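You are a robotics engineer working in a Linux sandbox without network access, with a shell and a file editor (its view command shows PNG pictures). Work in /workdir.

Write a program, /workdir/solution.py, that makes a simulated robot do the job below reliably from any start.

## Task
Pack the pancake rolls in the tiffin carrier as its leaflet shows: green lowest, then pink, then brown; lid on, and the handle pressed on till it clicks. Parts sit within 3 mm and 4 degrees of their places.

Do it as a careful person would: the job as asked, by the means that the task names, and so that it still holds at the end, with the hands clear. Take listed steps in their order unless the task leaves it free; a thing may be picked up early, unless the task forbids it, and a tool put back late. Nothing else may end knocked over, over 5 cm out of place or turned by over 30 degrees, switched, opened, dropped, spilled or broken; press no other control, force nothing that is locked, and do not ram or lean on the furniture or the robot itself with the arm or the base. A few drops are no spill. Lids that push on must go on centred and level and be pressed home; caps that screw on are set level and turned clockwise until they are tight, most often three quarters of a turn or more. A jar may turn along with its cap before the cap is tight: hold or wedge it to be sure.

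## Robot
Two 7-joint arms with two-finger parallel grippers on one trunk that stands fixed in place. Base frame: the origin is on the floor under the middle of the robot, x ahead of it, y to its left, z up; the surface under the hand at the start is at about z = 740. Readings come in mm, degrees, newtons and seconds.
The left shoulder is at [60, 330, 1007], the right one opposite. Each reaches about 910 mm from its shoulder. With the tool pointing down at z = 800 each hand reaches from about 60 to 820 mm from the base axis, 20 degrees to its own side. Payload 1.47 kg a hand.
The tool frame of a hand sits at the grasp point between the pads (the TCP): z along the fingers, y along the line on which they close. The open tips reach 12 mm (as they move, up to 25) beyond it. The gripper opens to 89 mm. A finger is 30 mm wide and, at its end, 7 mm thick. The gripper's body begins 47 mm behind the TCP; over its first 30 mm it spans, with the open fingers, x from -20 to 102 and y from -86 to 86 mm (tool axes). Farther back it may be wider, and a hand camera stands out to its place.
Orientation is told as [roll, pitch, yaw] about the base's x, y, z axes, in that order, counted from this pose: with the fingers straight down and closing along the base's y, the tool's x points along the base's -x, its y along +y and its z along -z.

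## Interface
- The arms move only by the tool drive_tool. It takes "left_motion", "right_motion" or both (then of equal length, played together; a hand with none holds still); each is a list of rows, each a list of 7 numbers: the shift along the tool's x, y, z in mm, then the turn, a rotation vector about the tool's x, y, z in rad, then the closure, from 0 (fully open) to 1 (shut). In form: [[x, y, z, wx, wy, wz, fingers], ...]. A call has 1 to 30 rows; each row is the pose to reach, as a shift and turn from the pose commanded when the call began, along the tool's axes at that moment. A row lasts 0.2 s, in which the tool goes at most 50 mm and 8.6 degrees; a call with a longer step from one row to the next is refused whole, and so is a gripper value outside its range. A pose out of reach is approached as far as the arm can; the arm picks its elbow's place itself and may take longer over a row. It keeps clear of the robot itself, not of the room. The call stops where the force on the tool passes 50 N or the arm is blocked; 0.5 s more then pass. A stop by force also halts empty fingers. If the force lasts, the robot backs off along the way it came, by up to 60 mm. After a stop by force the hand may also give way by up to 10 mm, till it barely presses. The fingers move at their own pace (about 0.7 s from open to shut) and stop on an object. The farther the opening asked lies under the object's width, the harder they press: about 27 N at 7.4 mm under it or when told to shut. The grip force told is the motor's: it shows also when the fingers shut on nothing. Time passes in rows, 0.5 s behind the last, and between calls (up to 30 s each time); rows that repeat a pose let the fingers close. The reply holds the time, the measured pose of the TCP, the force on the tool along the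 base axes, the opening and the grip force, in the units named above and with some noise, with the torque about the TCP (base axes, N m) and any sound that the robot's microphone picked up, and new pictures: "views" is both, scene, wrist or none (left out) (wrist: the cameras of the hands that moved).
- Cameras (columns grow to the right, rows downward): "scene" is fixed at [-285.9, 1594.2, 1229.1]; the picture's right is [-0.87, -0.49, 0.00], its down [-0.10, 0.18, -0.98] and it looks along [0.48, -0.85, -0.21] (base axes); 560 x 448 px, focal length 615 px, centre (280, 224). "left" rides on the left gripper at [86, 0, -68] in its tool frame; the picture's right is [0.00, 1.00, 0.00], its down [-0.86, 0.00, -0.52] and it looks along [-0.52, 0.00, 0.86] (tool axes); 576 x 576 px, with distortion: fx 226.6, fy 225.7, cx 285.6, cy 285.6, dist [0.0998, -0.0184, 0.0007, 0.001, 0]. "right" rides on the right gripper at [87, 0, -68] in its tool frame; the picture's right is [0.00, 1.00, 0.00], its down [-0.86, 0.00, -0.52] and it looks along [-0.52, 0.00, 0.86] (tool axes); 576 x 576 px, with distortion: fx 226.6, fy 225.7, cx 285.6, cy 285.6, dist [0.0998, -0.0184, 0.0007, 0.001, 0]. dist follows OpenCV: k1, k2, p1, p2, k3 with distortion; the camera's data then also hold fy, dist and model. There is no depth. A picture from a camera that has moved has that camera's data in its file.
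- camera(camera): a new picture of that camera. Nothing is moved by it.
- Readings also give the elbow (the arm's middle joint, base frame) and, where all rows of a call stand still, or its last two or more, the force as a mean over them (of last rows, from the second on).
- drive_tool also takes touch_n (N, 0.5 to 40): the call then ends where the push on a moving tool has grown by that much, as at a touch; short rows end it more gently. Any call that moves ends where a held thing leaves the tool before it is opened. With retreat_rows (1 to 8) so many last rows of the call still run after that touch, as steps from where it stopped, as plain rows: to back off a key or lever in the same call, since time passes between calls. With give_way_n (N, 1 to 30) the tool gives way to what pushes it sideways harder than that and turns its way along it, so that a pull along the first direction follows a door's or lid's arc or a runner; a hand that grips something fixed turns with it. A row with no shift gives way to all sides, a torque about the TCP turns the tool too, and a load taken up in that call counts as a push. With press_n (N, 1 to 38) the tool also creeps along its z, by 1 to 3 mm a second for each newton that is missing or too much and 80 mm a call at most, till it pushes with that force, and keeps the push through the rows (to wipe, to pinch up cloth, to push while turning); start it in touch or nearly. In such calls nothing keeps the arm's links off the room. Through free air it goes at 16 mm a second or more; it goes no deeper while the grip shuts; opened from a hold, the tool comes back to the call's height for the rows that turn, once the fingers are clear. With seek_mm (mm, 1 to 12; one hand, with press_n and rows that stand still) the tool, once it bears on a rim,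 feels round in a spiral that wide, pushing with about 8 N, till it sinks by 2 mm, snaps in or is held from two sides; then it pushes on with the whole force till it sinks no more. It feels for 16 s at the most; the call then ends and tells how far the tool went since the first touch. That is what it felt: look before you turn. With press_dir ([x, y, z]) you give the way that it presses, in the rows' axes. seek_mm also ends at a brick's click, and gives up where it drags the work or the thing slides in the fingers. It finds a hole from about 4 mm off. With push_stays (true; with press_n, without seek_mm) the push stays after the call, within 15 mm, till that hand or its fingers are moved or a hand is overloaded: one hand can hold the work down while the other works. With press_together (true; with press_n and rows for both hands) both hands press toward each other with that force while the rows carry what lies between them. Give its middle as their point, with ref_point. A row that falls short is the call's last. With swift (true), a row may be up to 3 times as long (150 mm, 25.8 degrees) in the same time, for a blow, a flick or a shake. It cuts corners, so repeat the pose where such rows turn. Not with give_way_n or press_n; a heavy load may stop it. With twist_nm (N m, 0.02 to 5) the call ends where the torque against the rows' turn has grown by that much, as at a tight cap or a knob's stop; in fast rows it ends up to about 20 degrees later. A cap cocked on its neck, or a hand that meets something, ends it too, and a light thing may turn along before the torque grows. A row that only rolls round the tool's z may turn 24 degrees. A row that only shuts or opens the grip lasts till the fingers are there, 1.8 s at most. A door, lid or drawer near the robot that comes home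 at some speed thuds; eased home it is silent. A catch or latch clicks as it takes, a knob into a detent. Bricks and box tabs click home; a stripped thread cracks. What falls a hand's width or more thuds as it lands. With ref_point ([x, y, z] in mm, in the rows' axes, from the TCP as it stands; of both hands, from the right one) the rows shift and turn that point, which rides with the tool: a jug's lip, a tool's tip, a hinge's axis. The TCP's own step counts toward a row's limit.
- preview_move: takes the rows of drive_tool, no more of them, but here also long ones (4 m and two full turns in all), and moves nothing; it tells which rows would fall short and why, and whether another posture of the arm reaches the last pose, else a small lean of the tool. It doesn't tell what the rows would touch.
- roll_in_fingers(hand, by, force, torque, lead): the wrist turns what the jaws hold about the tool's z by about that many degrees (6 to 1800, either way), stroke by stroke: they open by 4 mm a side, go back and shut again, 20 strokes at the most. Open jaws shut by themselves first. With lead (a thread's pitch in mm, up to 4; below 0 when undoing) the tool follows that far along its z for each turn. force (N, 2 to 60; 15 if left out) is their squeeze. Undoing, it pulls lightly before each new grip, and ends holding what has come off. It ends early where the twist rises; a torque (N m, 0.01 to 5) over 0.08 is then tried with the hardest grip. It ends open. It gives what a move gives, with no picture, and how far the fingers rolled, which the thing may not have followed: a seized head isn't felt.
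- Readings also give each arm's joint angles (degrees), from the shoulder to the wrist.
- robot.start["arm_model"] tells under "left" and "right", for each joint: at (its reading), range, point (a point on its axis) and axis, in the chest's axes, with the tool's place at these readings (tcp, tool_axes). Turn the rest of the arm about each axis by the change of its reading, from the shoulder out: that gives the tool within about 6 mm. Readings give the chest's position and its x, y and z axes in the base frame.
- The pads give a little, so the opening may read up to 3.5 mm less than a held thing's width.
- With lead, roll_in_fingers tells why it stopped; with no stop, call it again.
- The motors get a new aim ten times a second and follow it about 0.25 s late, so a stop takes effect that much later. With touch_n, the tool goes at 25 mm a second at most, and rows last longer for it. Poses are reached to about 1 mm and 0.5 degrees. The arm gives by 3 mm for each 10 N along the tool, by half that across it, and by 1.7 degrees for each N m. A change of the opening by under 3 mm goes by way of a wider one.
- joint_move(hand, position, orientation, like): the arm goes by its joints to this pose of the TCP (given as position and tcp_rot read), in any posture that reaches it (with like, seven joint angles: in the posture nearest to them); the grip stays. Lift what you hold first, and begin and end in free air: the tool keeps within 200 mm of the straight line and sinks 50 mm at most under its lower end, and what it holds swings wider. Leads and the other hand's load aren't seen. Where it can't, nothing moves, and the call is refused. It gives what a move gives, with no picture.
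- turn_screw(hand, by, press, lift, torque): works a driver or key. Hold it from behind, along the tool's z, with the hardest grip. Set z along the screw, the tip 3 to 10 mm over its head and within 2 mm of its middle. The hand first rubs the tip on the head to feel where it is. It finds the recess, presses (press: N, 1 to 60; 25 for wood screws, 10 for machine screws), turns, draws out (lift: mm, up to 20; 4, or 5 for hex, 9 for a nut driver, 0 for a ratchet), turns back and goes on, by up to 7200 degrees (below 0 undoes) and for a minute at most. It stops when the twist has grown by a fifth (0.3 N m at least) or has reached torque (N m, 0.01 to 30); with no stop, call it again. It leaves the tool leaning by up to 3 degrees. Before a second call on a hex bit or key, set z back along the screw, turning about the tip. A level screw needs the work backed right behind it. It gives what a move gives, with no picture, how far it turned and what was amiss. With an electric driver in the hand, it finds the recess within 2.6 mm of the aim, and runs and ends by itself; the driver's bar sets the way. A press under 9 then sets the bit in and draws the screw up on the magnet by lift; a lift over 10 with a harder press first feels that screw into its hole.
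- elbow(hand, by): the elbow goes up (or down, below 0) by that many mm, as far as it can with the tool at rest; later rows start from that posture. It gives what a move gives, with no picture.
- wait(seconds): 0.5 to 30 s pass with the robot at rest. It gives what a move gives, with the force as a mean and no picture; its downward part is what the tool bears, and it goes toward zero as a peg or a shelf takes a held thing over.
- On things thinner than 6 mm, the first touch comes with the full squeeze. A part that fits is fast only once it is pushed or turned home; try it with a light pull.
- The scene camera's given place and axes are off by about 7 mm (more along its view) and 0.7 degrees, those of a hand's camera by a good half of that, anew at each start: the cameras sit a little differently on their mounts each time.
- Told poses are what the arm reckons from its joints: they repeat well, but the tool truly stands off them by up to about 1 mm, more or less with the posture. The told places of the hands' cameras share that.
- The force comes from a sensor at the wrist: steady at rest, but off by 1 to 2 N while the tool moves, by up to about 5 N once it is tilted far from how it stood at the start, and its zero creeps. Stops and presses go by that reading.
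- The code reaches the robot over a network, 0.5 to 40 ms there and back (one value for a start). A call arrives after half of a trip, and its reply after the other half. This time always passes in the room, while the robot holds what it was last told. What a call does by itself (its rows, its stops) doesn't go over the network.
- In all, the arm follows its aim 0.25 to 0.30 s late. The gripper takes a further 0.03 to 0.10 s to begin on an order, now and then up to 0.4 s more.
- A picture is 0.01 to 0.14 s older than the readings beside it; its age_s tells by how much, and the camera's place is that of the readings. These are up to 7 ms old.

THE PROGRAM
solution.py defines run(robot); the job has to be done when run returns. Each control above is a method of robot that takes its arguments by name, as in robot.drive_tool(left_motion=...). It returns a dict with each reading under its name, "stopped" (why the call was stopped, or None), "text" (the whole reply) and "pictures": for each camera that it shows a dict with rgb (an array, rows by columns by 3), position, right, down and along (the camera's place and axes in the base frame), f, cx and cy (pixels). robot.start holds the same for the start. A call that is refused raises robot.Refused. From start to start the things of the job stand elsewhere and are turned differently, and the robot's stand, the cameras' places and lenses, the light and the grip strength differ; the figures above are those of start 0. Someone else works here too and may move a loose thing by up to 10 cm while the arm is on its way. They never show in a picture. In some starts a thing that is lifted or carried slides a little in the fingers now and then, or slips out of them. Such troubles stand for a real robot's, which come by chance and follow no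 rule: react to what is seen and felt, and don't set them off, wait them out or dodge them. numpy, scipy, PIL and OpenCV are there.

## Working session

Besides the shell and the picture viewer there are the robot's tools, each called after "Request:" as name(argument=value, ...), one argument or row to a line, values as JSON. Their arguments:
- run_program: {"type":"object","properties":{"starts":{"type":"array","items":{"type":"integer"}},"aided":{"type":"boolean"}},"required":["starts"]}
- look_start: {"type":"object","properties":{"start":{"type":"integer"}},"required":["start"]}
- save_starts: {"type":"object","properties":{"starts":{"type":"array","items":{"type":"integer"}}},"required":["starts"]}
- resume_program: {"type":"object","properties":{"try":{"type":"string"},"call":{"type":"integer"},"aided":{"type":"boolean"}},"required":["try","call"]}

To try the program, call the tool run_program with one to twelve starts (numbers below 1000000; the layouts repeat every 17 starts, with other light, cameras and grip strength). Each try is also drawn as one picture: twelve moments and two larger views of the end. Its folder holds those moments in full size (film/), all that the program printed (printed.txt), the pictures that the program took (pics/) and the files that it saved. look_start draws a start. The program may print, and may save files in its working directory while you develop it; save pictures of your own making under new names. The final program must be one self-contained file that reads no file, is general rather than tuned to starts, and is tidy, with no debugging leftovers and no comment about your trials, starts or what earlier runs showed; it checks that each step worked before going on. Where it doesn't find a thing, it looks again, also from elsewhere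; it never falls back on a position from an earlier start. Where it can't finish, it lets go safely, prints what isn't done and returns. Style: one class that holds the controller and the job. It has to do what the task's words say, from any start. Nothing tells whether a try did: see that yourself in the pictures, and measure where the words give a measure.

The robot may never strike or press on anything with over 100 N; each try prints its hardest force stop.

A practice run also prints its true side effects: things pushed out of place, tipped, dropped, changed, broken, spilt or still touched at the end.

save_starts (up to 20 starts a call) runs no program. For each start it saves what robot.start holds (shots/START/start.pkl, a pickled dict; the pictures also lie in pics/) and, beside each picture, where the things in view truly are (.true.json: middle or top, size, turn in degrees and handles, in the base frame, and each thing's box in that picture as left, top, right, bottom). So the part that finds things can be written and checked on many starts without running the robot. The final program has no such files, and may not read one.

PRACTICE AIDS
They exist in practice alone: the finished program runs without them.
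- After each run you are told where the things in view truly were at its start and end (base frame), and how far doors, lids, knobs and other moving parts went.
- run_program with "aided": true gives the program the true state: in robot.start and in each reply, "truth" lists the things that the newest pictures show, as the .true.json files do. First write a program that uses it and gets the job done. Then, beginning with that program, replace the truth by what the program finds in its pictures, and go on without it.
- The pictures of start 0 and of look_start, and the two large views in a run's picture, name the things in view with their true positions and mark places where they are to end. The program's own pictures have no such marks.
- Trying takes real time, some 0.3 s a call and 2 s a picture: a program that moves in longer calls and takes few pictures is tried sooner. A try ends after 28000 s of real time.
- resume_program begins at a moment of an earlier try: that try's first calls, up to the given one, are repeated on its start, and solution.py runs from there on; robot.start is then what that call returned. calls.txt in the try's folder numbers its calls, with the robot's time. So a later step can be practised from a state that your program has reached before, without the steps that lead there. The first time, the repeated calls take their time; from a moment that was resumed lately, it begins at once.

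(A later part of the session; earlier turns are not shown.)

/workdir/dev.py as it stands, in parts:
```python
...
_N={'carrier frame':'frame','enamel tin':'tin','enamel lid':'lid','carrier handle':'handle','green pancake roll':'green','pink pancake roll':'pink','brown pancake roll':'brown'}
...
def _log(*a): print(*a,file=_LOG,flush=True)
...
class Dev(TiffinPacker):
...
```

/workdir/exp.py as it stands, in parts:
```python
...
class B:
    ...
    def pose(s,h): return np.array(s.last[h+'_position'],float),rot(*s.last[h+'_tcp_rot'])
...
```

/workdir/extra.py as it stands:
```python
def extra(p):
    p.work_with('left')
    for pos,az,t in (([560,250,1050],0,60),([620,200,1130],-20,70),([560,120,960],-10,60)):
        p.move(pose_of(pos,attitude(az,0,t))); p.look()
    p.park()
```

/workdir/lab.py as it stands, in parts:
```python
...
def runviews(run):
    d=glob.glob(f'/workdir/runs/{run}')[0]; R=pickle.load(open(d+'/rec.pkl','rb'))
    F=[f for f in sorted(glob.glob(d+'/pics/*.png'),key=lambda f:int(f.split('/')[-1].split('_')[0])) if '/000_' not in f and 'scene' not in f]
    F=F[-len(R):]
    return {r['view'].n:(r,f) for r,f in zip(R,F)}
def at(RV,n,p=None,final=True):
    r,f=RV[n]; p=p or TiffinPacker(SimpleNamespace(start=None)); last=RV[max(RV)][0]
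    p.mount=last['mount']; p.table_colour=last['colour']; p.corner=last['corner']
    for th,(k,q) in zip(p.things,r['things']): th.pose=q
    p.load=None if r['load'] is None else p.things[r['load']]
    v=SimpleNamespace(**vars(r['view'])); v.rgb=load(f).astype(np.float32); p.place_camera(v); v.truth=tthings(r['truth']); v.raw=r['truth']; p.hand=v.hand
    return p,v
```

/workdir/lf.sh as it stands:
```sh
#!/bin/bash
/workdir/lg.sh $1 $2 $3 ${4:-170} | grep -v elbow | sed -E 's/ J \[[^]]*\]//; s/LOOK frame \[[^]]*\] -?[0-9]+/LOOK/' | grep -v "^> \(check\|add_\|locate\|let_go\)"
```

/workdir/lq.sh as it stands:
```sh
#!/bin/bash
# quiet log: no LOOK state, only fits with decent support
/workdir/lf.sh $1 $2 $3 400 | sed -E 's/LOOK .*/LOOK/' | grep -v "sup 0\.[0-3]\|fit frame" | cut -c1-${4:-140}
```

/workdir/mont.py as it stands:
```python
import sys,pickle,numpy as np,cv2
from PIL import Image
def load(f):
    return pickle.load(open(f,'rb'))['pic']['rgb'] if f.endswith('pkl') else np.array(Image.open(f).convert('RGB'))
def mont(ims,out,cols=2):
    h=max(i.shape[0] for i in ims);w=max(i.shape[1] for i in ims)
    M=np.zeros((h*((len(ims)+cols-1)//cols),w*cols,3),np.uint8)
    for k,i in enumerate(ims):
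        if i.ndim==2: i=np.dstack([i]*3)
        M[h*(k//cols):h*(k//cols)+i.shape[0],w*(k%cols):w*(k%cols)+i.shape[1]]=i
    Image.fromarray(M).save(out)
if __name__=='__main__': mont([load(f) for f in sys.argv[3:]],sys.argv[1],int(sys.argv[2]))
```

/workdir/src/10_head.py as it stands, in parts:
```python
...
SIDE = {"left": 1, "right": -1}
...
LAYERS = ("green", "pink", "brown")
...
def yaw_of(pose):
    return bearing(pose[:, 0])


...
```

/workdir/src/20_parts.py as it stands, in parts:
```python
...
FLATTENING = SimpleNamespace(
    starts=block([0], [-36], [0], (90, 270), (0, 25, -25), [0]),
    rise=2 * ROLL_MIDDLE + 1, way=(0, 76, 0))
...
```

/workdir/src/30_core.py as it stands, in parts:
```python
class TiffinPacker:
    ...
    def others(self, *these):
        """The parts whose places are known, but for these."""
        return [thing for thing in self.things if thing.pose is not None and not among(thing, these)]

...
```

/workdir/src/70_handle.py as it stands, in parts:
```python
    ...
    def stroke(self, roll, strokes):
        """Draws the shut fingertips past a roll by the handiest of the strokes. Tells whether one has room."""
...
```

```bash
cd /workdir; ./lq.sh 040_start28 223 280 | head -90; cat x3.py; cat t12.py; cat resume.py
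```

```text
 #224 t438 l 12 [339.3 359.3 1046.5] [-0.1 0.3 179.8] F [0.5 0.1 0.4] w 24.8 0.0 
 #225 t441 r 7 [496 -179.8 994.5] [-17.2 0.1 157.6] F [0.2 -0.1 0.4] w 0.0 20.5 
 #227 t444 r 6 [605.6 -49 956.6] [-30.3 -0.2 142.1] F [0.4 -0.4 0.7] w 0.0 20.9 
 #228 t450 r 6 {3} [606.6 -51.5 839.4] [-30 0.2 142.1] F [0.1 -0.1 0.2] w 0.0 20.6 
 #229 LOOK
 #230 t453 r 14 {3} [606.6 -49.4 778] [-30 0.2 142.1] F [0.3 -0.2 0.2] w 0.0 20.5 
 #231 t457 r 18 {5} [567.3 -18.8 778.4] [-30 0.2 142.1] F [0.5 0 0.2] w 0.0 20.3 
 #232 t459 r 4 [567.5 -19 808.6] [-29.7 -0.1 142] F [-0.1 -0.2 0.3] w 0.0 20.0 
> search green 
 #233 t461 r 9 [532.3 17.6 981.3] [-6.7 15.9 140] F [0.5 0 0] w 0.0 20.5 
 #235 t463 r 2 [522.9 29.1 986.7] [-0.1 20.3 141.6] F [-0.4 0.5 0.5] w 0.0 20.6 
 #236 LOOK
 fit green [236] sup 0.79 [533.5 26.7 752] -45.1 moved 1.3 5.1 err [-0.5 0.7 -0] yaw 1.9 tilt 0.0/180
 #237 t465 r 4 [428.5 62.2 967.2] [0.1 20.2 141.8] F [-0.1 0.7 0.6] w 0.0 21.0 
 #238 LOOK
 fit green [236, 238] sup 0.80 [533.8 26.4 752.7] -45.4 moved 0.8 0.4 
@ stroke (50, 0, 0) True ([534.0, 26.0, 752.0], 133.0, 180)
> lay_flat 
> stroke green 
@ stroke (0, 76, 0) False 
> move_aside green 
> stroke green 
 #239 t476 r 11 [353.2 -295.4 1035.9] [-0.1 3.1 174.1] F [0.2 0 0.7] w 0.0 21.2 
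 #240 t478 r 3 [341.2 -359.8 1046.8] [0 0 179.9] F [0.2 -0.1 0.3] w 0.0 20.1 
 #241 t480 l 7 [445.1 157 984.1] [-0.1 -0.1 148.4] F [0.2 -0.2 0.4] w 0.0 22.7 
 #243 t482 l 4 [489.8 70.9 956.2] [0 0 134.6] F [0.8 0.1 0.6] w 0.0 22.8 
 #244 t487 l 6 {3} [489.5 72 838.5] [0 0 134.7] F [0.1 -0.3 0.1] w 0.0 22.2 
 #245 LOOK
 #246 t491 l 14 {3} [489.4 71.3 778.5] [0 0 134.6] F [0.3 0 0.5] w 0.0 22.1 
 #247 t495 l 18 {5} [524.3 35.9 777.8] [0 0 134.2] F [0.4 -0.3 0.7] w 0.0 22.9 
 #248 t496 l 4 [524.4 35.6 808] [0 0 134.2] F [0.5 -0.1 0.3] w 0.0 22.7 
> search green 
 #249 t499 l 7 [503.7 56.4 976.9] [-0.2 13.5 134.2] F [0.8 -0.1 0.8] w 0.0 22.9 
 #251 t501 l 2 [493.4 67.1 986.9] [0.1 19.8 134.3] F [0.8 0.1 0.2] w 0.0 22.5 
 #252 LOOK
 fit green [252] sup 0.87 [560.6 -3 752] -46.3 moved 0.8 3.7 err [0.6 -1 0] yaw -0.3 tilt 0.0/180
 #253 t504 l 5 [550.3 -20.7 967.1] [0.1 19.7 134.3] F [0.7 -0.1 0.4] w 0.0 22.8 
 #254 LOOK
 fit green [252, 254] sup 0.80 [560.8 -2.7 753.2] -46.5 moved 1.2 0.3 
@ stroke (50, 0, 0) True ([560.0, -2.0, 752.0], 134.0, 180)
> lay_flat 
> stroke green 
@ stroke (0, 76, 0) False 
> move_aside green 
> stroke green 
 #255 t517 l 14 [339.1 359.6 1046.2] [0 0.2 -180] F [0.5 -0.3 0.4] w 0.0 22.9 
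 #256 t519 r 7 [477.3 -197.9 998.6] [-17.2 20.3 -162.6] F [0.4 0.2 0.4] w 0.0 21.3 
 #258 t521 r 2 [517.3 -152.7 985.8] [-22.9 25.5 -160.3] F [0.4 -0.3 0.1] w 0.0 20.6 
 #260 t524 r 2 [556 -106.5 972.5] [-30.1 30.4 -159.3] F [0.4 -0.5 0.1] w 0.0 20.3 
 #262 t526 r 3 [594.8 -61 958.5] [-37.2 33.8 -159.3] F [0.3 -0.7 0.4] w 0.0 20.3 
 #263 t531 r 6 {3} [595.9 -61.3 841.2] [-36.6 33.8 -159] F [0.3 -0.9 0.5] w 0.0 20.3 
 #264 LOOK
 #265 t534 r 14 {3} [595.8 -60 780.8] [-37.2 33.8 -159.4] F [0.1 -1 0.5] w 0.0 20.8 
 #266 t539 r 18 {5} [560.8 -24.1 781.1] [-37.3 33.9 -159.4] F [-0.2 -1.3 2.5] w 0.0 20.4 
 #267 t541 r 4 [561.8 -22.8 811.4] [-37.2 33.8 -159.4] F [0.1 -0.8 0.3] w 0.0 19.9 
> search green 
 #268 t544 r 11 [517.6 -42.7 986.2] [0.2 20.1 -136.4] F [0.1 0.4 0.4] w 0.0 20.7 
 #269 LOOK
 fit green [269] sup 0.40 [627.1 56.1 761.8] 179.9 moved 2.4 0.1 err [19.1 -55.9 0.8] yaw -0.1 tilt 0.0/0
 fit green [269] sup 0.41 [627.1 56.1 761.8] 179.9 moved 2.4 0.1 err [19.1 -55.9 0.8] yaw -0.1 tilt 0.0/0
 fit green [269] sup 0.89 [541.8 15.3 752] -32.7 moved 0.7 7.3 err [-1.2 1.3 -0] yaw 0.3 tilt 0.0/180
 #271 t547 r 5 [440.6 35.3 967] [0.2 20.1 -136.5] F [0.3 0.1 0.3] w 0.0 20.2 
 #272 LOOK
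 fit green [269, 272] sup 0.85 [542.2 15.4 752] -32.3 moved 0.4 1.2 
@ stroke (50, 0, 0) True ([543.0, 14.0, 752.0], 147.0, 180)
> lay_flat 
> stroke green 
@ stroke (0, 76, 0) False 
> move_aside green 
> stroke green 
@ stroke (50, 0, 0) False 
!! move_aside LookupError('no hand can take the green')
 #273 t558 r 13 [340.1 -359.7 1047] [-0.1 -0.3 180] F [0.2 0.1 0.5] w 0.0 20.5 

def tstate(p,roll):
    c=[t for t in p.robot.truth if _N.get(t['name'])==roll.kind]
    t=min(c,key=lambda t:norm(t['centre']-roll.pose[:3,3])); return t['centre'],t['yaw'],t['tilt']
_st=Dev.stroke
def _stroke(p,roll,s):
    r=_st(p,roll,s); _log('@ stroke',s.way,r,tstate(p,roll) if r else ''); return r
Dev.stroke=_stroke
def before(p):
    p.tumbled=roll=min([t for t in p.others() if t.kind in LAYERS],key=lambda t:norm(t.pose[:2,3]-XY))
    for _ in range(8):
        try:
            if p.load: p.errand()
            elif p.tumbled: p.lay_flat()
        except RuntimeError as e: print(e)
    # roll it over by a low stroke, then flatten it again
    for d in (33,41,48,55):
        p.stroke(roll,SimpleNamespace(way=(0,d,0),height=22,starts=FLATTENING.starts))
        p.stroke(roll,FLATTENING)
    raise LookupError('x')
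XY=[568,-6]
from lab import *
import time
for run,n,k,xy in (('031_start28',223,'green',[568,-6]),('031_start24',234,'pink',[806,-212]),('031_start29',429,'brown',[430,-122]),('031_start30',743,'brown',[353,-178]),('031_start18',264,'green',[681,109])):
    RV=runviews(run); p,v=at(RV,n)
    p.stack+= sorted([t for t in p.of_kind('tin') if p.in_carrier(t.pose)],key=lambda t:t.pose[2,3])
    roll=min(p.of_kind(k),key=lambda t:norm(t.pose[:2,3]-xy))
    p.work_with=lambda h:setattr(p,'hand',h)
    def tr(g): print('travel',p.hand,p.opening[p.hand],p.coordinates(g)); raise KeyError
    p.travel=tr; p.tumbled=roll
    t=time.time()
    try: p.lay_flat()
    except KeyError: pass
    print(run,roll.pose[:3,3],time.time()-t)
"""resume.py RUN CALL [extra.py]: builds solution.py that restores the packer's beliefs at that look."""
from lab import *
import base64
run,n=sys.argv[1],int(sys.argv[2]); RV=runviews(run); r=RV[n][0]; last=RV[max(RV)][0]
st=pickle.load(open('shots/%d/start.pkl'%(int(run.split('start')[1])%17),'rb'))
S=dict(things=[None if q is None else q.tolist() for k,q in r['things']],load=r['load'],mount={h:m.tolist() for h,m in last['mount'].items()},colour={h:m.tolist() for h,m in last['colour'].items()},corner=last['corner'].tolist(),hand=r['view'].hand,start={k:st[k] for k in('arm_model','chest position')})
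code='''
_S=%r
def _restore(p):
    p.robot.start={**p.robot.start,**_S['start']}; p.state=p.robot.start; p.hand=_S['hand']; p.robot.n=%d
    p.mount={h:np.array(m) for h,m in _S['mount'].items()}; p.table_colour={h:np.float32(m) for h,m in _S['colour'].items()}; p.corner=np.array(_S['corner'])
    p.on_table=(MAP[...,0]<p.corner[0])&(MAP[...,0]>p.corner[0]-750)&(MAP[...,1]>p.corner[1])
    p.opening={h:p.state[h+'_grip_width'] for h in SIDE}
    for t,q in zip(p.things,_S['things']): t.pose=None if q is None else np.array(q)
    if _S['load'] is not None:
        p.load=p.things[_S['load']]; p.in_hand=inv(p.tool)@p.load.pose; p.opening[p.hand]=PARTS[p.load.kind].openings[1]
        p.errand={'tin':p.thread_tin,'lid':p.set_lid,'handle':p.press_handle}.get(p.load.kind,p.put_aside)
    ins=sorted([t for t in p.others(p.frame,p.load) if p.in_carrier(t.pose) and PARTS[t.kind].openings],key=lambda t:t.pose[2,3])
    p.stack+=[t for t in ins if t.kind not in LAYERS]; p.packed_rolls=[t for t in ins if t.kind in LAYERS and t.pose[2,3]<p.stack[-1].pose[2,3]]
    p.skip=[0,1,3,5,7,8][len(p.stack)-1]
    if 'before' in globals(): before(p)
_c=Dev.complete
def _complete(p,k):
    p.skip-=1
    if p.skip<0: _c(p,k)
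Dev.survey=_restore; Dev.complete=_complete
'''%(json.loads(json.dumps(S,default=lambda o:o.tolist())),n)
open('solution.py','w').write(''.join(open(f).read() for f in sorted(glob.glob('src/*.py'))+['dev.py'])+code+''.join(open(f).read() for f in sys.argv[3:]))
```

```bash
cd /workdir; ls runs/040_start28/ runs/040_start28/pics | head -40; cat lab.py
```

```text
runs/040_start28/:
calls.txt
film
film.png
log.txt
pics
printed.txt
rec.pkl
solution.py

runs/040_start28/pics:
259_left.json
259_left.png
266_right.json
266_right.png
273_right.json
273_right.png
275_right.json
275_right.png
283_left.json
283_left.png
290_left.json
290_left.png
293_left.json
293_left.png
304_right.json
304_right.png
309_right.json
309_right.png
312_right.json
312_right.png
314_scene.json
314_scene.png
import glob,pickle,json,sys
from mont import mont,load
exec(''.join(open(f).read() for f in sorted(glob.glob('/workdir/src/*.py'))))
np.set_printoptions(precision=2,suppress=True,linewidth=170)
def truth(s):
    T={}
    for c in ['scene','left','right']:
        for t in json.load(open(f'/workdir/shots/{s%17}/pics/000_{c}.true.json'))['things']: T[(t['name'],tuple(t['centre']))]=t
    return list(T.values())
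def surveys():
    for f in sorted(glob.glob('/workdir/runs/*/survey.pkl')):
        V=pickle.load(open(f,'rb'))
        for v in V: v.rgb=v.rgb.astype(np.float32); v.free=v.free.astype(np.float32)
        yield int(f.split('start')[1].split('/')[0]),V
def startviews(s):
    d=pickle.load(open(f'/workdir/shots/{s}/start.pkl','rb')); out=[]
    p=TiffinPacker(SimpleNamespace(start=d,camera=lambda camera:d))
    for p.hand in SIDE: out.append(p.look())
    return out
NAME={'carrier frame':'frame','enamel tin':'tin','enamel lid':'lid','carrier handle':'handle','green pancake roll':'green','pink pancake roll':'pink','brown pancake roll':'brown','white parts tray':'white tray','red parts tray':'red tray','carrier leaflet':'leaflet'}
def tthings(T):
    out=[]
    for t in T:
        k=NAME.get(t['name'])
        if k: out.append(SimpleNamespace(kind=k,pose=pose_of([*t['centre'][:2],t['centre'][2] if k in LAYERS else t['foot_top_z'][0]],yaw=t['yaw']),tilt=t['tilt']))
    return out
def err(th,TT):
    c=[t for t in TT if t.kind==th.kind]
    if not c: return np.full(4,np.nan)
    t=min(c,key=lambda t:norm(t.pose[:3,3]-th.pose[:3,3]))
    return np.r_[th.pose[:3,3]-t.pose[:3,3],0 if th.kind=='lid' else wrap(yaw_of(th.pose)-yaw_of(t.pose),180)]
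def draw(p,view,things,k=2):
    im=cv2.resize(np.clip(view.rgb*1.3,0,255).astype(np.uint8),None,fx=k,fy=k,interpolation=cv2.INTER_CUBIC)
    for th in things:
        e=p.outline(th,view); sh=p.visible(e[0],view,th)
        for q in project(view,e[0][sh]): cv2.circle(im,tuple((((q+.5)*k-.5)*8).round().astype(int)),6,(255,255,0),-1,cv2.LINE_AA,3)
    return im
def packer0():
    s,V=next(surveys()); p=TiffinPacker(SimpleNamespace(start=None))
    for p.hand in SIDE:
        vs=[v for v in V if v.hand==p.hand]; p.learn_table_colour(vs); p.mount[p.hand]=inv(vs[0].told)@vs[0].camera
    return p
def oldview(p,f,hand):
    d=pickle.load(open('/workdir/runs/'+f+'.pkl','rb')); p.hand=hand
    p.state={hand+'_position':d['pose'][0],hand+'_tcp_rot':Rotation.from_matrix(d['pose'][1]@FINGERS_DOWN).as_euler('xyz',degrees=True),hand+'_grip_width':d.get('w') or 89}
    p.robot=SimpleNamespace(camera=lambda camera:{'pictures':{hand:d['pic']},**p.state,'text':''})
    v=p.look(); v.truth=tthings(d['truth'] or []); return v
def rect(v,pose,ua,va,ur,vr,k=5,w=0):
    U,W=np.meshgrid(np.arange(ur[0],ur[1],1/k),np.arange(vr[1],vr[0],-1/k))
    P=np.full(U.shape+(3,),float(w)); P[...,ua]=U; P[...,va]=W
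    px=project(v,apply(pose,P)).astype(np.float32)
    im=np.clip(cv2.remap(v.rgb,px,None,cv2.INTER_CUBIC),0,255).astype(np.uint8)
    for u in range(-200,200,10):
        for q in range(-200,200,10):
            cv2.circle(im,(int((u-ur[0])*k),int((vr[1]-q)*k)),2 if u%50==0 or q%50==0 else 1,(0,0,255) if u and q else (255,255,0),-1)
    return im
def runviews(run):
    d=glob.glob(f'/workdir/runs/{run}')[0]; R=pickle.load(open(d+'/rec.pkl','rb'))
    F=[f for f in sorted(glob.glob(d+'/pics/*.png'),key=lambda f:int(f.split('/')[-1].split('_')[0])) if '/000_' not in f and 'scene' not in f]
    F=F[-len(R):]
    return {r['view'].n:(r,f) for r,f in zip(R,F)}
def at(RV,n,p=None,final=True):
    r,f=RV[n]; p=p or TiffinPacker(SimpleNamespace(start=None)); last=RV[max(RV)][0]
    p.mount=last['mount']; p.table_colour=last['colour']; p.corner=last['corner']
    for th,(k,q) in zip(p.things,r['things']): th.pose=q
    p.load=None if r['load'] is None else p.things[r['load']]
    v=SimpleNamespace(**vars(r['view'])); v.rgb=load(f).astype(np.float32); p.place_camera(v); v.truth=tthings(r['truth']); v.raw=r['truth']; p.hand=v.hand
    return p,v
```

View /workdir/runs/040_start28/pics/312_right.png

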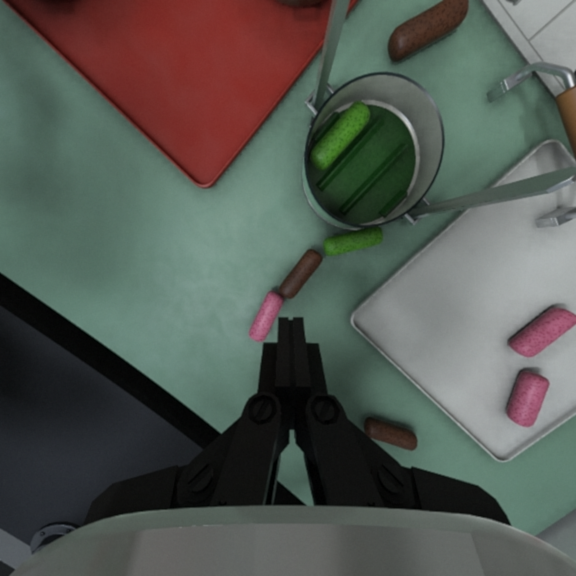

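```bash
cd /workdir; python - <<'EOF'
from lab import *
RV=runviews('031_start28'); p,v=at(RV,223)
for t in p.others(): print(t.kind,t.pose[:3,3],round(yaw_of(t.pose)))
EOF
cat /tmp/plansim.txt | tail -45 | cut -c1-330
```

```text
red tray [631.4  370.4  738.62] -90
white tray [ 617.03 -218.77  740.87] -90
frame [608.24  68.9  741.17] 91
leaflet [807.62 -68.02 738.83] -89
tin [716.88 279.44 745.09] 45
tin [543.42 458.92 744.82] 45
tin [608.44  68.73 745.83] -90
lid [716.49 458.48 745.  ] -1
handle [743.11 -61.65 743.61] -106
green [ 709.9  -317.72  755.96] -74
green [606.53 111.76 761.86] 179
green [568.7   -6.26 752.  ] -38
pink [ 624.6  -246.66  756.33] -178
pink [400.61  24.68 752.25] -163
pink [ 553.59 -310.53  756.1 ] -145
brown [470.  30. 752.] -180
brown [ 383.79 -229.73  751.98] -64
brown [739.85 118.25 752.09] -22
start 6 [448.  41.] -3
The carrier is packed.
   ti/l [46,0,12] 0.0 | gr/r [-59,15,25] 1.5 | gr/r [33,-15,25] 1.4 | gr/r [-3,0,10] 0.1 | ti/l [46,0,12] 0.0 | pi/r [-75,15,25] 1.4 | pi/l [60,15,25] 1.4 | pi/r [-62,0,10] 0.1 | ti/l [46,0,12] 0.0 | br/r [-9,15,19] 1.3 | br/r [69,-15,19] 1.3 | br/l [73,0,10] 0.1 | li/l [-49,0,15] 0.0 | ha/r [-137,0,15] 0.6
   pics 78 calls 249 t 37
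    [-168  -62   13   59  -13   23 -119   15 -461    0] [  16  -13  135  154   96   95  142   51 -202    1] elbows 66
start 13 [416. -36.] -95
The carrier is packed.
   ti/l [45,0,12] 0.0 | gr/r [-94,15,25] 1.4 | gr/r [-98,-15,25] 2.4 | gr/r [-73,0,10] 0.1 | ti/l [45,0,12] 0.0 | pi/r [72,15,25] 1.5 | pi/r [0,-18,19] 2.3 | pi/r [-1,0,10] 0.1 | ti/l [45,0,12] 0.0 | br/r [65,15,10] 1.4 | br/r [-92,-15,19] 1.3 | br/r [3,0,10] 0.1 | li/l [90,0,15] 0.0 | ha/r [16,0,15] 0.0
   pics 78 calls 249 t 34
    [-152  -61   15   59  -12   -8 -128   11 -455    0] [  24  -13  148  152   92   89   97   51 -241    0] elbows 79
start 0 [485.  60.] -86
The carrier is packed.
   ti/l [45,0,12] 0.0 | gr/r [-90,15,25] 1.7 | gr/l [-106,-15,25] 1.6 | gr/l [-32,0,10] 0.1 | ti/l [45,0,12] 0.0 | pi/r [103,15,25] 2.3 | pi/r [19,-15,25] 1.8 | pi/r [-21,0,0] 0.5 | ti/l [45,0,12] 0.0 | br/l [-96,15,19] 1.3 | br/r [-20,-15,19] 1.5 | br/r [39,0,10] 0.2 | li/l [90,0,15] 0.0 | ha/r [90,0,15] 0.1
   pics 78 calls 252 t 38
    [-160  -65   15   42  -13   20 -151   12 -427    0] [ -10  -12  145  150   99  106  117   51 -193    2] elbows 74
start 1 [652. 112.] -96
The carrier is packed.
   gr/l [63,15,12] -1.0 | ti/l [45,0,12] 0.0 | gr/l [129,-15,25] 2.0 | gr/r [-27,15,25] 1.7 | gr/l [-23,0,10] 0.1 | ti/l [45,0,12] 0.0 | pi/r [9,15,25] 1.9 | pi/r [72,-15,25] 1.4 | pi/r [68,0,19] 0.5 | ti/l [45,0,12] 0.0 | br/r [49,-15,19] 1.4 | br/r [-180,15,25] 2.9 | br/l [-43,0,10] 0.1 | li/l [10,0,15] 0.0 | ha/r [101,10,25] 
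   pics 81 calls 247 t 46
    [-171  -66   18   45  -14   18 -125   15 -422    0] [ -15  -13  148  153   85  102  146   51 -184    1] elbows 52
start 2 [587.  65.] 87
The carrier is packed.
   ti/l [45,0,12] 0.0 | gr/r [45,-15,25] 2.0 | gr/r [-86,15,25] 1.7 | gr/r [90,7,10] 1.9 | ti/l [45,0,12] 0.0 | pi/r [-84,15,25] 1.6 | pi/l [15,-15,25] 1.8 | pi/r [-54,0,10] 0.1 | ti/l [45,0,12] 0.0 | br/r [3,-15,0] 2.3 | br/l [18,15,10] 1.5 | br/r [52,0,10] 0.1 | li/l [90,0,15] 0.0 | ha/r [90,0,15] 0.1
   pics 78 calls 250 t 42
    [-161  -71   16   42  -16   20 -147    5 -439    0] [ -13   -5  141  157   77  106  113   51 -184    3] elbows 71
start 3 [614.  63.] -8
The carrier is packed.
   ti/l [45,0,12] 0.0 | gr/r [-145,15,25] 1.6 | gr/r [128,-15,25] 2.0 | gr/l [57,0,10] 0.1 | ti/l [45,0,12] 0.0 | pi/r [-20,15,25] 1.6 | pi/r [59,-15,25] 1.4 | pi/l [24,0,10] 0.1 | ti/l [45,0,12] 0.0 | br/r [-87,15,19] 1.3 | br/r [81,-15,19] 1.3 | br/r [-1,0,10] 0.1 | li/l [90,0,15] 0.0 | ha/r [77,0,15] 0.1
   pics 78 calls 239 t 40
    [-160  -60   18   49  -16   22 -147   15 -399    0] [ -21  -15  142  142   83   98  115   51 -224    0] elbows 55
start 4 [655. 120.] -90
The carrier is packed.
   br/l [-100,-15,12] -1.0 | ti/l [45,0,12] 0.0 | gr/r [63,-15,25] 1.4 | gr/l [-40,15,25] 1.5 | gr/l [-89,0,10] 0.1 | ti/l [45,0,12] 0.0 | pi/r [-42,15,25] 1.7 | pi/r [0,-15,25] 1.4 | pi/r [4,0,19] 0.6 | ti/l [45,0,12] 0.0 | br/r [-13,-18,10] 2.2 | br/l [86,18,0] 2.2 | br/l [0,0,10] 0.1 | li/l [10,0,15] 0.0 | ha/r [90,10,25] 0.7
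   pics 81 calls 249 t 44
    [-169  -63   18   42   -3   27 -115   15 -404    0] [ -31  -14  146  151   98   89  118   51 -188    1] elbows 59
start 5 [638. 110.] -87
The carrier is packed.
   ti/l [45,0,12] 0.0 | gr/r [-5,-15,25] 3.1 | gr/r [-38,15,25] 1.7 | gr/l [-3,0,10] 0.1 | ti/l [45,0,12] 0.0 | pi/r [-94,15,25] 1.6 | pi/r [2,-15,25] 1.4 | pi/l [-94,0,10] 0.1 | ti/l [45,0,12] 0.0 | br/r [-3,-15,25] 1.9 | br/l [81,15,0] 1.6 | br/r [3,0,19] 0.4 | li/l [10,0,15] 0.0 | ha/r [35,10,25] 0.4
   pics 78 calls 231 t 44
    [-169  -74   16   42  -12   26  -99   15 -410    0] [ -23  -15  144  138   96  100  110   51 -180    2] elbows 50
start 7 [657. 108.] -89
The carrier is packed.
   ti/l [45,0,12] 0.0 | gr/r [-95,15,25] 1.6 | gr/r [58,-15,25] 1.4 | gr/l [79,0,10] 0.1 | ti/l [45,0,12] 0.0 | pi/r [-55,15,25] 1.6 | pi/r [-84,-18,25] 1.8 | pi/r [2,0,19] 0.4 | ti/l [45,0,12] 0.0 | br/l [-12,-15,10] 1.5 | br/r [-28,15,25] 1.7 | br/l [-70,0,10] 0.1 | li/l [10,0,15] 0.0 | ha/r [104,20,15] 1.0
   pics 78 calls 223 t 41
```

```bash
cd /workdir; cat > x3.py <<'EOF'

def tstate(p,roll):
    c=[t for t in p.robot.truth if _N.get(t['name'])==roll.kind]
    t=min(c,key=lambda t:norm(t['centre']-roll.pose[:3,3])); return t['centre'],t['yaw'],t['tilt']
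_st=Dev.stroke
def _stroke(p,roll,s):
    r=_st(p,roll,s); _log('@ stroke',s.way,r,tstate(p,roll) if r else ''); return r
Dev.stroke=_stroke
def before(p):
    roll=min([t for t in p.others() if t.kind in LAYERS],key=lambda t:norm(t.pose[:2,3]-XY))
    p.stroke(roll,FLATTENING)
    for d in (33,41,48,55):
        p.attempts={h:[] for h in SIDE}
        p.stroke(roll,SimpleNamespace(way=(0,d,0),rise=22,starts=FLATTENING.starts))
        p.stroke(roll,FLATTENING)
    raise LookupError('x')
XY=[384,-230]
EOF
python resume.py 031_start28 223 x3.py
```

```text
(no output)
```

Request:
resume_program(
  try="031_start28",
  call=223,
  aided=true,
)

```text
start 28: the program ran to its end; ended at 541 s after 69 calls; force stops 0; side effects: none; picture: runs/041_start28/film.png
truly, at the start (base frame, mm): carrier frame middle [608.0, 70.0, 830.0], turned -90.0 degrees; enamel tin middle [543.0, 280.0, 766.0], turned -135.0 degrees; green pancake roll middle [497.0, -138.0, 756.0], turned 51.0 degrees; green pancake roll middle [710.0, -319.0, 756.0], turned -74.0 degrees; green pancake roll middle [641.0, -182.0, 756.0], turned 147.0 degrees; enamel tin middle [543.0, 460.0, 766.0], turned -135.0 degrees; pink pancake roll middle [401.0, 26.0, 752.0], turned -163.0 degrees; pink pancake roll middle [554.0, -312.0, 756.0], turned 35.0 degrees; pink pancake roll middle [625.0, -248.0, 756.0], turned 2.0 degrees; enamel tin middle [717.0, 280.0, 766.0], turned -135.0 degrees; brown pancake roll middle [385.0, -231.0, 752.0], turned 116.0 degrees; brown pancake roll middle [739.0, 119.0, 752.0], turned -22.0 degrees; brown pancake roll middle [584.0, -45.0, 752.0], turned 0.0 degrees; enamel lid middle [717.0, 460.0, 762.0], turned -90.0 degrees; carrier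 handle middle [745.0, -62.0, 776.0], turned -107.0 degrees; white parts tray middle [618.0, -220.0, 746.0], turned -90.0 degrees
truly, at the end (base frame, mm): carrier frame middle [608.0, 70.0, 830.0], turned -90.0 degrees; enamel tin middle [608.0, 70.0, 767.0], turned 90.0 degrees; green pancake roll middle [608.0, 111.0, 761.0], turned 0.0 degrees; green pancake roll middle [710.0, -319.0, 756.0], turned -74.0 degrees; green pancake roll middle [568.0, -6.0, 752.0], turned 142.0 degrees; enamel tin middle [543.0, 460.0, 766.0], turned -135.0 degrees; pink pancake roll middle [395.0, 26.0, 752.0], turned -162.0 degrees; pink pancake roll middle [554.0, -312.0, 756.0], turned 35.0 degrees; pink pancake roll middle [625.0, -248.0, 756.0], turned 2.0 degrees; enamel tin middle [717.0, 280.0, 766.0], turned -135.0 degrees; brown pancake roll middle [314.0, -261.0, 752.0], turned 103.0 degrees; brown pancake roll middle [739.0, 119.0, 752.0], turned -22.0 degrees; brown pancake roll middle [470.0, 27.0, 752.0], turned -3.0 degrees; enamel lid middle [717.0, 460.0, 762.0], turned -90.0 degrees; carrier handle middle [745.0, -62.0, 776.0], turned -107.0 degrees; red parts tray middle [630.0, 370.0, 746.0], turned -90.0 degrees
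Not done: tin, green, tin, pink, tin, brown, lid, handle (x).
```

```bash
cd /workdir; grep '^@' runs/041_start28/log.txt; ./lq.sh 041_start28 223 300 | head -70
```

```text
@ stroke (0, 76, 0) True ([364.0, -241.0, 752.0], 114.0, 0)
@ stroke (0, 33, 0) True ([342.0, -250.0, 752.0], 115.0, 0)
@ stroke (0, 76, 0) False 
@ stroke (0, 41, 0) True ([314.0, -261.0, 752.0], 103.0, 0)
@ stroke (0, 76, 0) False 
@ stroke (0, 48, 0) False 
@ stroke (0, 76, 0) False 
@ stroke (0, 55, 0) False 
@ stroke (0, 76, 0) False 
 #224 t430 l 12 [339.2 359.3 1046.6] [-0.2 0.4 -179.9] F [0.2 -0.1 -0.1] w 24.8 0.0 
 #225 t431 r 5 [397.9 -261.5 983] [-17.7 0.1 -161.5] F [-0.1 -0.7 0.3] w 0.0 20.5 
 #227 t434 r 3 [420.4 -223.3 957.1] [-25 -0.2 -153.8] F [0.1 -0.8 0.6] w 0.0 20.2 
 #229 t441 r 7 {3} [420.2 -222.1 824.2] [-25 -0.2 -153.8] F [0.2 -0.6 0.7] w 0.0 20.5 
 #230 LOOK
 #231 t444 r 13 {3} [420.7 -222.7 767.8] [-24.9 0.2 -153.8] F [0.2 -0.7 0.8] w 0.0 20.6 
 #232 t445 r 3 [420.7 -222.7 767.9] [-25 0.2 -153.8] F [0.2 -0.8 0.8] w 0.0 21.1 
 #233 t446 r 3 [420.7 -222.7 767] [-24.9 0.2 -153.8] F [0.3 -0.6 0.5] w 0.0 21.3 
 #234 t447 r 3 [420.7 -222.7 767] [-24.9 0.2 -153.8] F [0.4 -0.6 0.5] w 0.0 20.9 
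 #235 t448 r 3 [420.7 -222.5 766] [-24.9 0.2 -153.8] F [0.2 -0.6 0.6] w 0.0 20.9 
 #236 t450 r 3 [420.6 -222.7 765] [-24.9 0.2 -153.8] F [0.4 -0.7 0.7] w 0.0 21.0 
 #237 t451 r 3 [420.6 -222.7 765] [-24.9 0.2 -153.8] F [0.3 -0.6 0.7] w 0.0 20.3 
 #238 t452 r 3 [420.8 -222.5 764.1] [-24.9 0.2 -153.8] F [0.2 -0.9 0.8] w 0.0 20.6 
 #239 t453 r 3 [420.8 -222.5 764.1] [-24.9 0.2 -153.8] F [0.4 -1.1 1] w 0.0 20.2 
 #240 t454 r 3 [420.9 -222.5 764] [-25 0.2 -153.8] F [-0.6 -0.6 3.6] w 0.0 20.3 
 #241 t456 r 4 [420.5 -223 787.4] [-25 0.2 -153.8] F [0.4 -0.7 0.6] w 0.0 20.9 
 #242 t461 r 27 {5} [352.2 -256 788.1] [-25 0.2 -153.8] F [-0.1 -0.5 1.3] w 0.0 20.5 
 #243 t463 r 4 [352.2 -256.4 817.6] [-24.9 0.2 -153.8] F [0 -0.5 0.6] w 0.0 20.9 
> search brown 
 #244 t466 r 15 [360.9 -283.5 987] [0 19.9 -113.1] F [0.3 -0.3 0.5] w 0.0 20.9 
 #245 LOOK
 fit brown [245] sup 0.96 [362.7 -239.6 752] -66.4 moved 0.4 3.6 err [-1.3 1.4 -0] yaw -0.4 tilt 0.0/0
 #246 t469 r 4 [430 -352.2 967] [-0.1 19.9 -113.2] F [0 0 0.5] w 0.0 21.2 
 #247 LOOK
 fit brown [245, 247] sup 0.96 [362.6 -239.5 751.3] -66.3 moved 0.7 0.5 
@ stroke (0, 76, 0) True ([364.0, -241.0, 752.0], 114.0, 0)
> stroke brown 
 #249 t473 r 12 [399.4 -233.7 957.7] [-25.1 0 -156.3] F [0.1 -0.8 0.5] w 0.0 20.5 
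 #251 t480 r 7 {3} [400.1 -233.8 824.6] [-25.2 0 -156.2] F [0.2 -0.9 0.7] w 0.0 20.8 
 #252 LOOK
 #253 t483 r 13 {3} [399.5 -234.4 767.7] [-24.7 0 -156.2] F [-0.1 -0.9 0.8] w 0.0 20.4 
 #254 t484 r 3 [399.5 -234.2 767.8] [-24.7 0 -156.2] F [0 -0.8 0.6] w 0.0 20.5 
 #255 t485 r 3 [399.8 -234.2 766.7] [-24.7 0 -156.2] F [0.5 -0.7 0.6] w 0.0 20.4 
 #256 t486 r 3 [399.7 -234.2 766.8] [-24.7 0 -156.2] F [0.3 -0.8 0.6] w 0.0 21.0 
 #257 t488 r 3 [399.6 -234.1 765.7] [-24.7 0 -156.2] F [0.2 -0.7 0.6] w 0.0 20.5 
 #258 t489 r 3 [399.2 -235.8 765.7] [-24.7 0 -156.2] F [0.3 -0.2 0.4] w 0.0 20.6 
 #259 t490 r 3 [399.6 -233.9 764.9] [-24.7 0 -156.2] F [0.3 -0.9 0.7] w 0.0 20.9 
 #260 t491 r 3 [399.6 -234 764] [-24.7 0 -156.2] F [-0.2 -0.4 2.1] w 0.0 20.6 
 #261 t492 r 4 [399.3 -233.8 784.9] [-24.7 0 -156.3] F [0.3 -0.6 0.7] w 0.0 20.9 
 #262 t495 r 13 {5} [368.6 -247.4 785.6] [-24.7 0 -156.2] F [0.2 -0.8 0.7] w 0.0 20.2 
 #263 t497 r 4 [368.9 -247.7 816] [-24.7 0 -156.2] F [0.7 -0.8 0.4] w 0.0 20.9 
> search brown 
 #265 t501 r 16 [339.3 -292.1 986.1] [0.2 20 -113.4] F [0.3 -0.5 0.3] w 0.0 20.7 
 #266 LOOK
 fit brown [266] sup 0.96 [341.1 -248.7 752] -65.4 moved 1.6 4.6 err [-0.9 1.3 -0] yaw -0.4 tilt 0.0/0
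 #267 t504 r 4 [408.6 -362.1 967.3] [0 20 -113.5] F [0.2 0.2 0.5] w 0.0 20.9 
 #268 LOOK
 fit brown [266, 268] sup 0.96 [341.1 -248.5 752.4] -65.3 moved 0.5 0.6 
@ stroke (0, 33, 0) True ([342.0, -250.0, 752.0], 115.0, 0)
> stroke brown 
@ stroke (0, 76, 0) False 
> stroke brown 
 #269 t506 r 11 [377.9 -241.7 956.5] [-25.1 -0.1 -155] F [0.3 -0.8 0.5] w 0.0 20.9 
 #270 t512 r 7 {3} [378.8 -243.1 825.6] [-25.1 0 -155.4] F [0.2 -0.5 0.3] w 0.0 20.8 
 #271 LOOK
 #272 t516 r 13 {3} [378.1 -242.3 767.8] [-25 0 -155.4] F [0.5 -0.6 0.6] w 0.0 20.7 
 #273 t517 r 3 [378 -242.2 767.8] [-25.1 0 -155.4] F [0.3 -0.7 0.4] w 0.0 20.4 
 #274 t518 r 3 [378.3 -242.3 767.4] [-24.8 0.2 -155.4] F [0.1 -0.6 0.6] w 0.0 21.0 
 #275 t519 r 3 [377.9 -242 766.4] [-24.8 0.2 -155.4] F [0.2 -0.6 0.5] w 0.0 20.3 
 #276 t520 r 3 [378 -242.1 766.4] [-25.3 -0.2 -155.4] F [0.3 -0.4 0.3] w 0.0 20.4 
 #277 t521 r 3 [377.9 -242.2 765.3] [-24.8 0.2 -155.4] F [0.3 -0.6 0.3] w 0.0 20.5 
 #278 t522 r 3 [377.9 -242.2 764] [-24.8 -0.3 -155.4] F [0.3 -0.7 0.5] w 0.0 21.0 
 #279 t524 r 3 [378.2 -243.3 764.3] [-25.3 0.3 -155.4] F [0.2 -0.8 0.4] w 0.0 20.7 
 #280 t525 r 3 [378.5 -241.7 764.3] [-24.8 -0.3 -155.4] F [0.1 -0.7 0.5] w 0.0 21.4 
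 #281 t526 r 3 [378.3 -242.1 764.1] [-25.3 0.3 -155.5] F [1.8 0 3.2] w 0.0 20.7 
 #282 t527 r 4 [376.9 -242.2 784.2] [-25.3 0.2 -155.4] F [0.3 -0.5 0.5] w 0.0 20.7 
 #283 t531 r 15 {5} [340.4 -259.7 785] [-25.3 0.2 -155.4] F [0.3 -0.5 1.1] w 0.0 20.3 
 #284 t532 r 4 [340.9 -259.1 814.8] [-25.2 0.3 -155.4] F [0.2 -0.9 0.8] w 0.0 20.6 
> search brown 
 #285 t534 r 8 [340.8 -257.7 1018.4] [-25.2 0.3 -155.4] F [0.2 -0.7 0.7] w 0.0 21.0 
```

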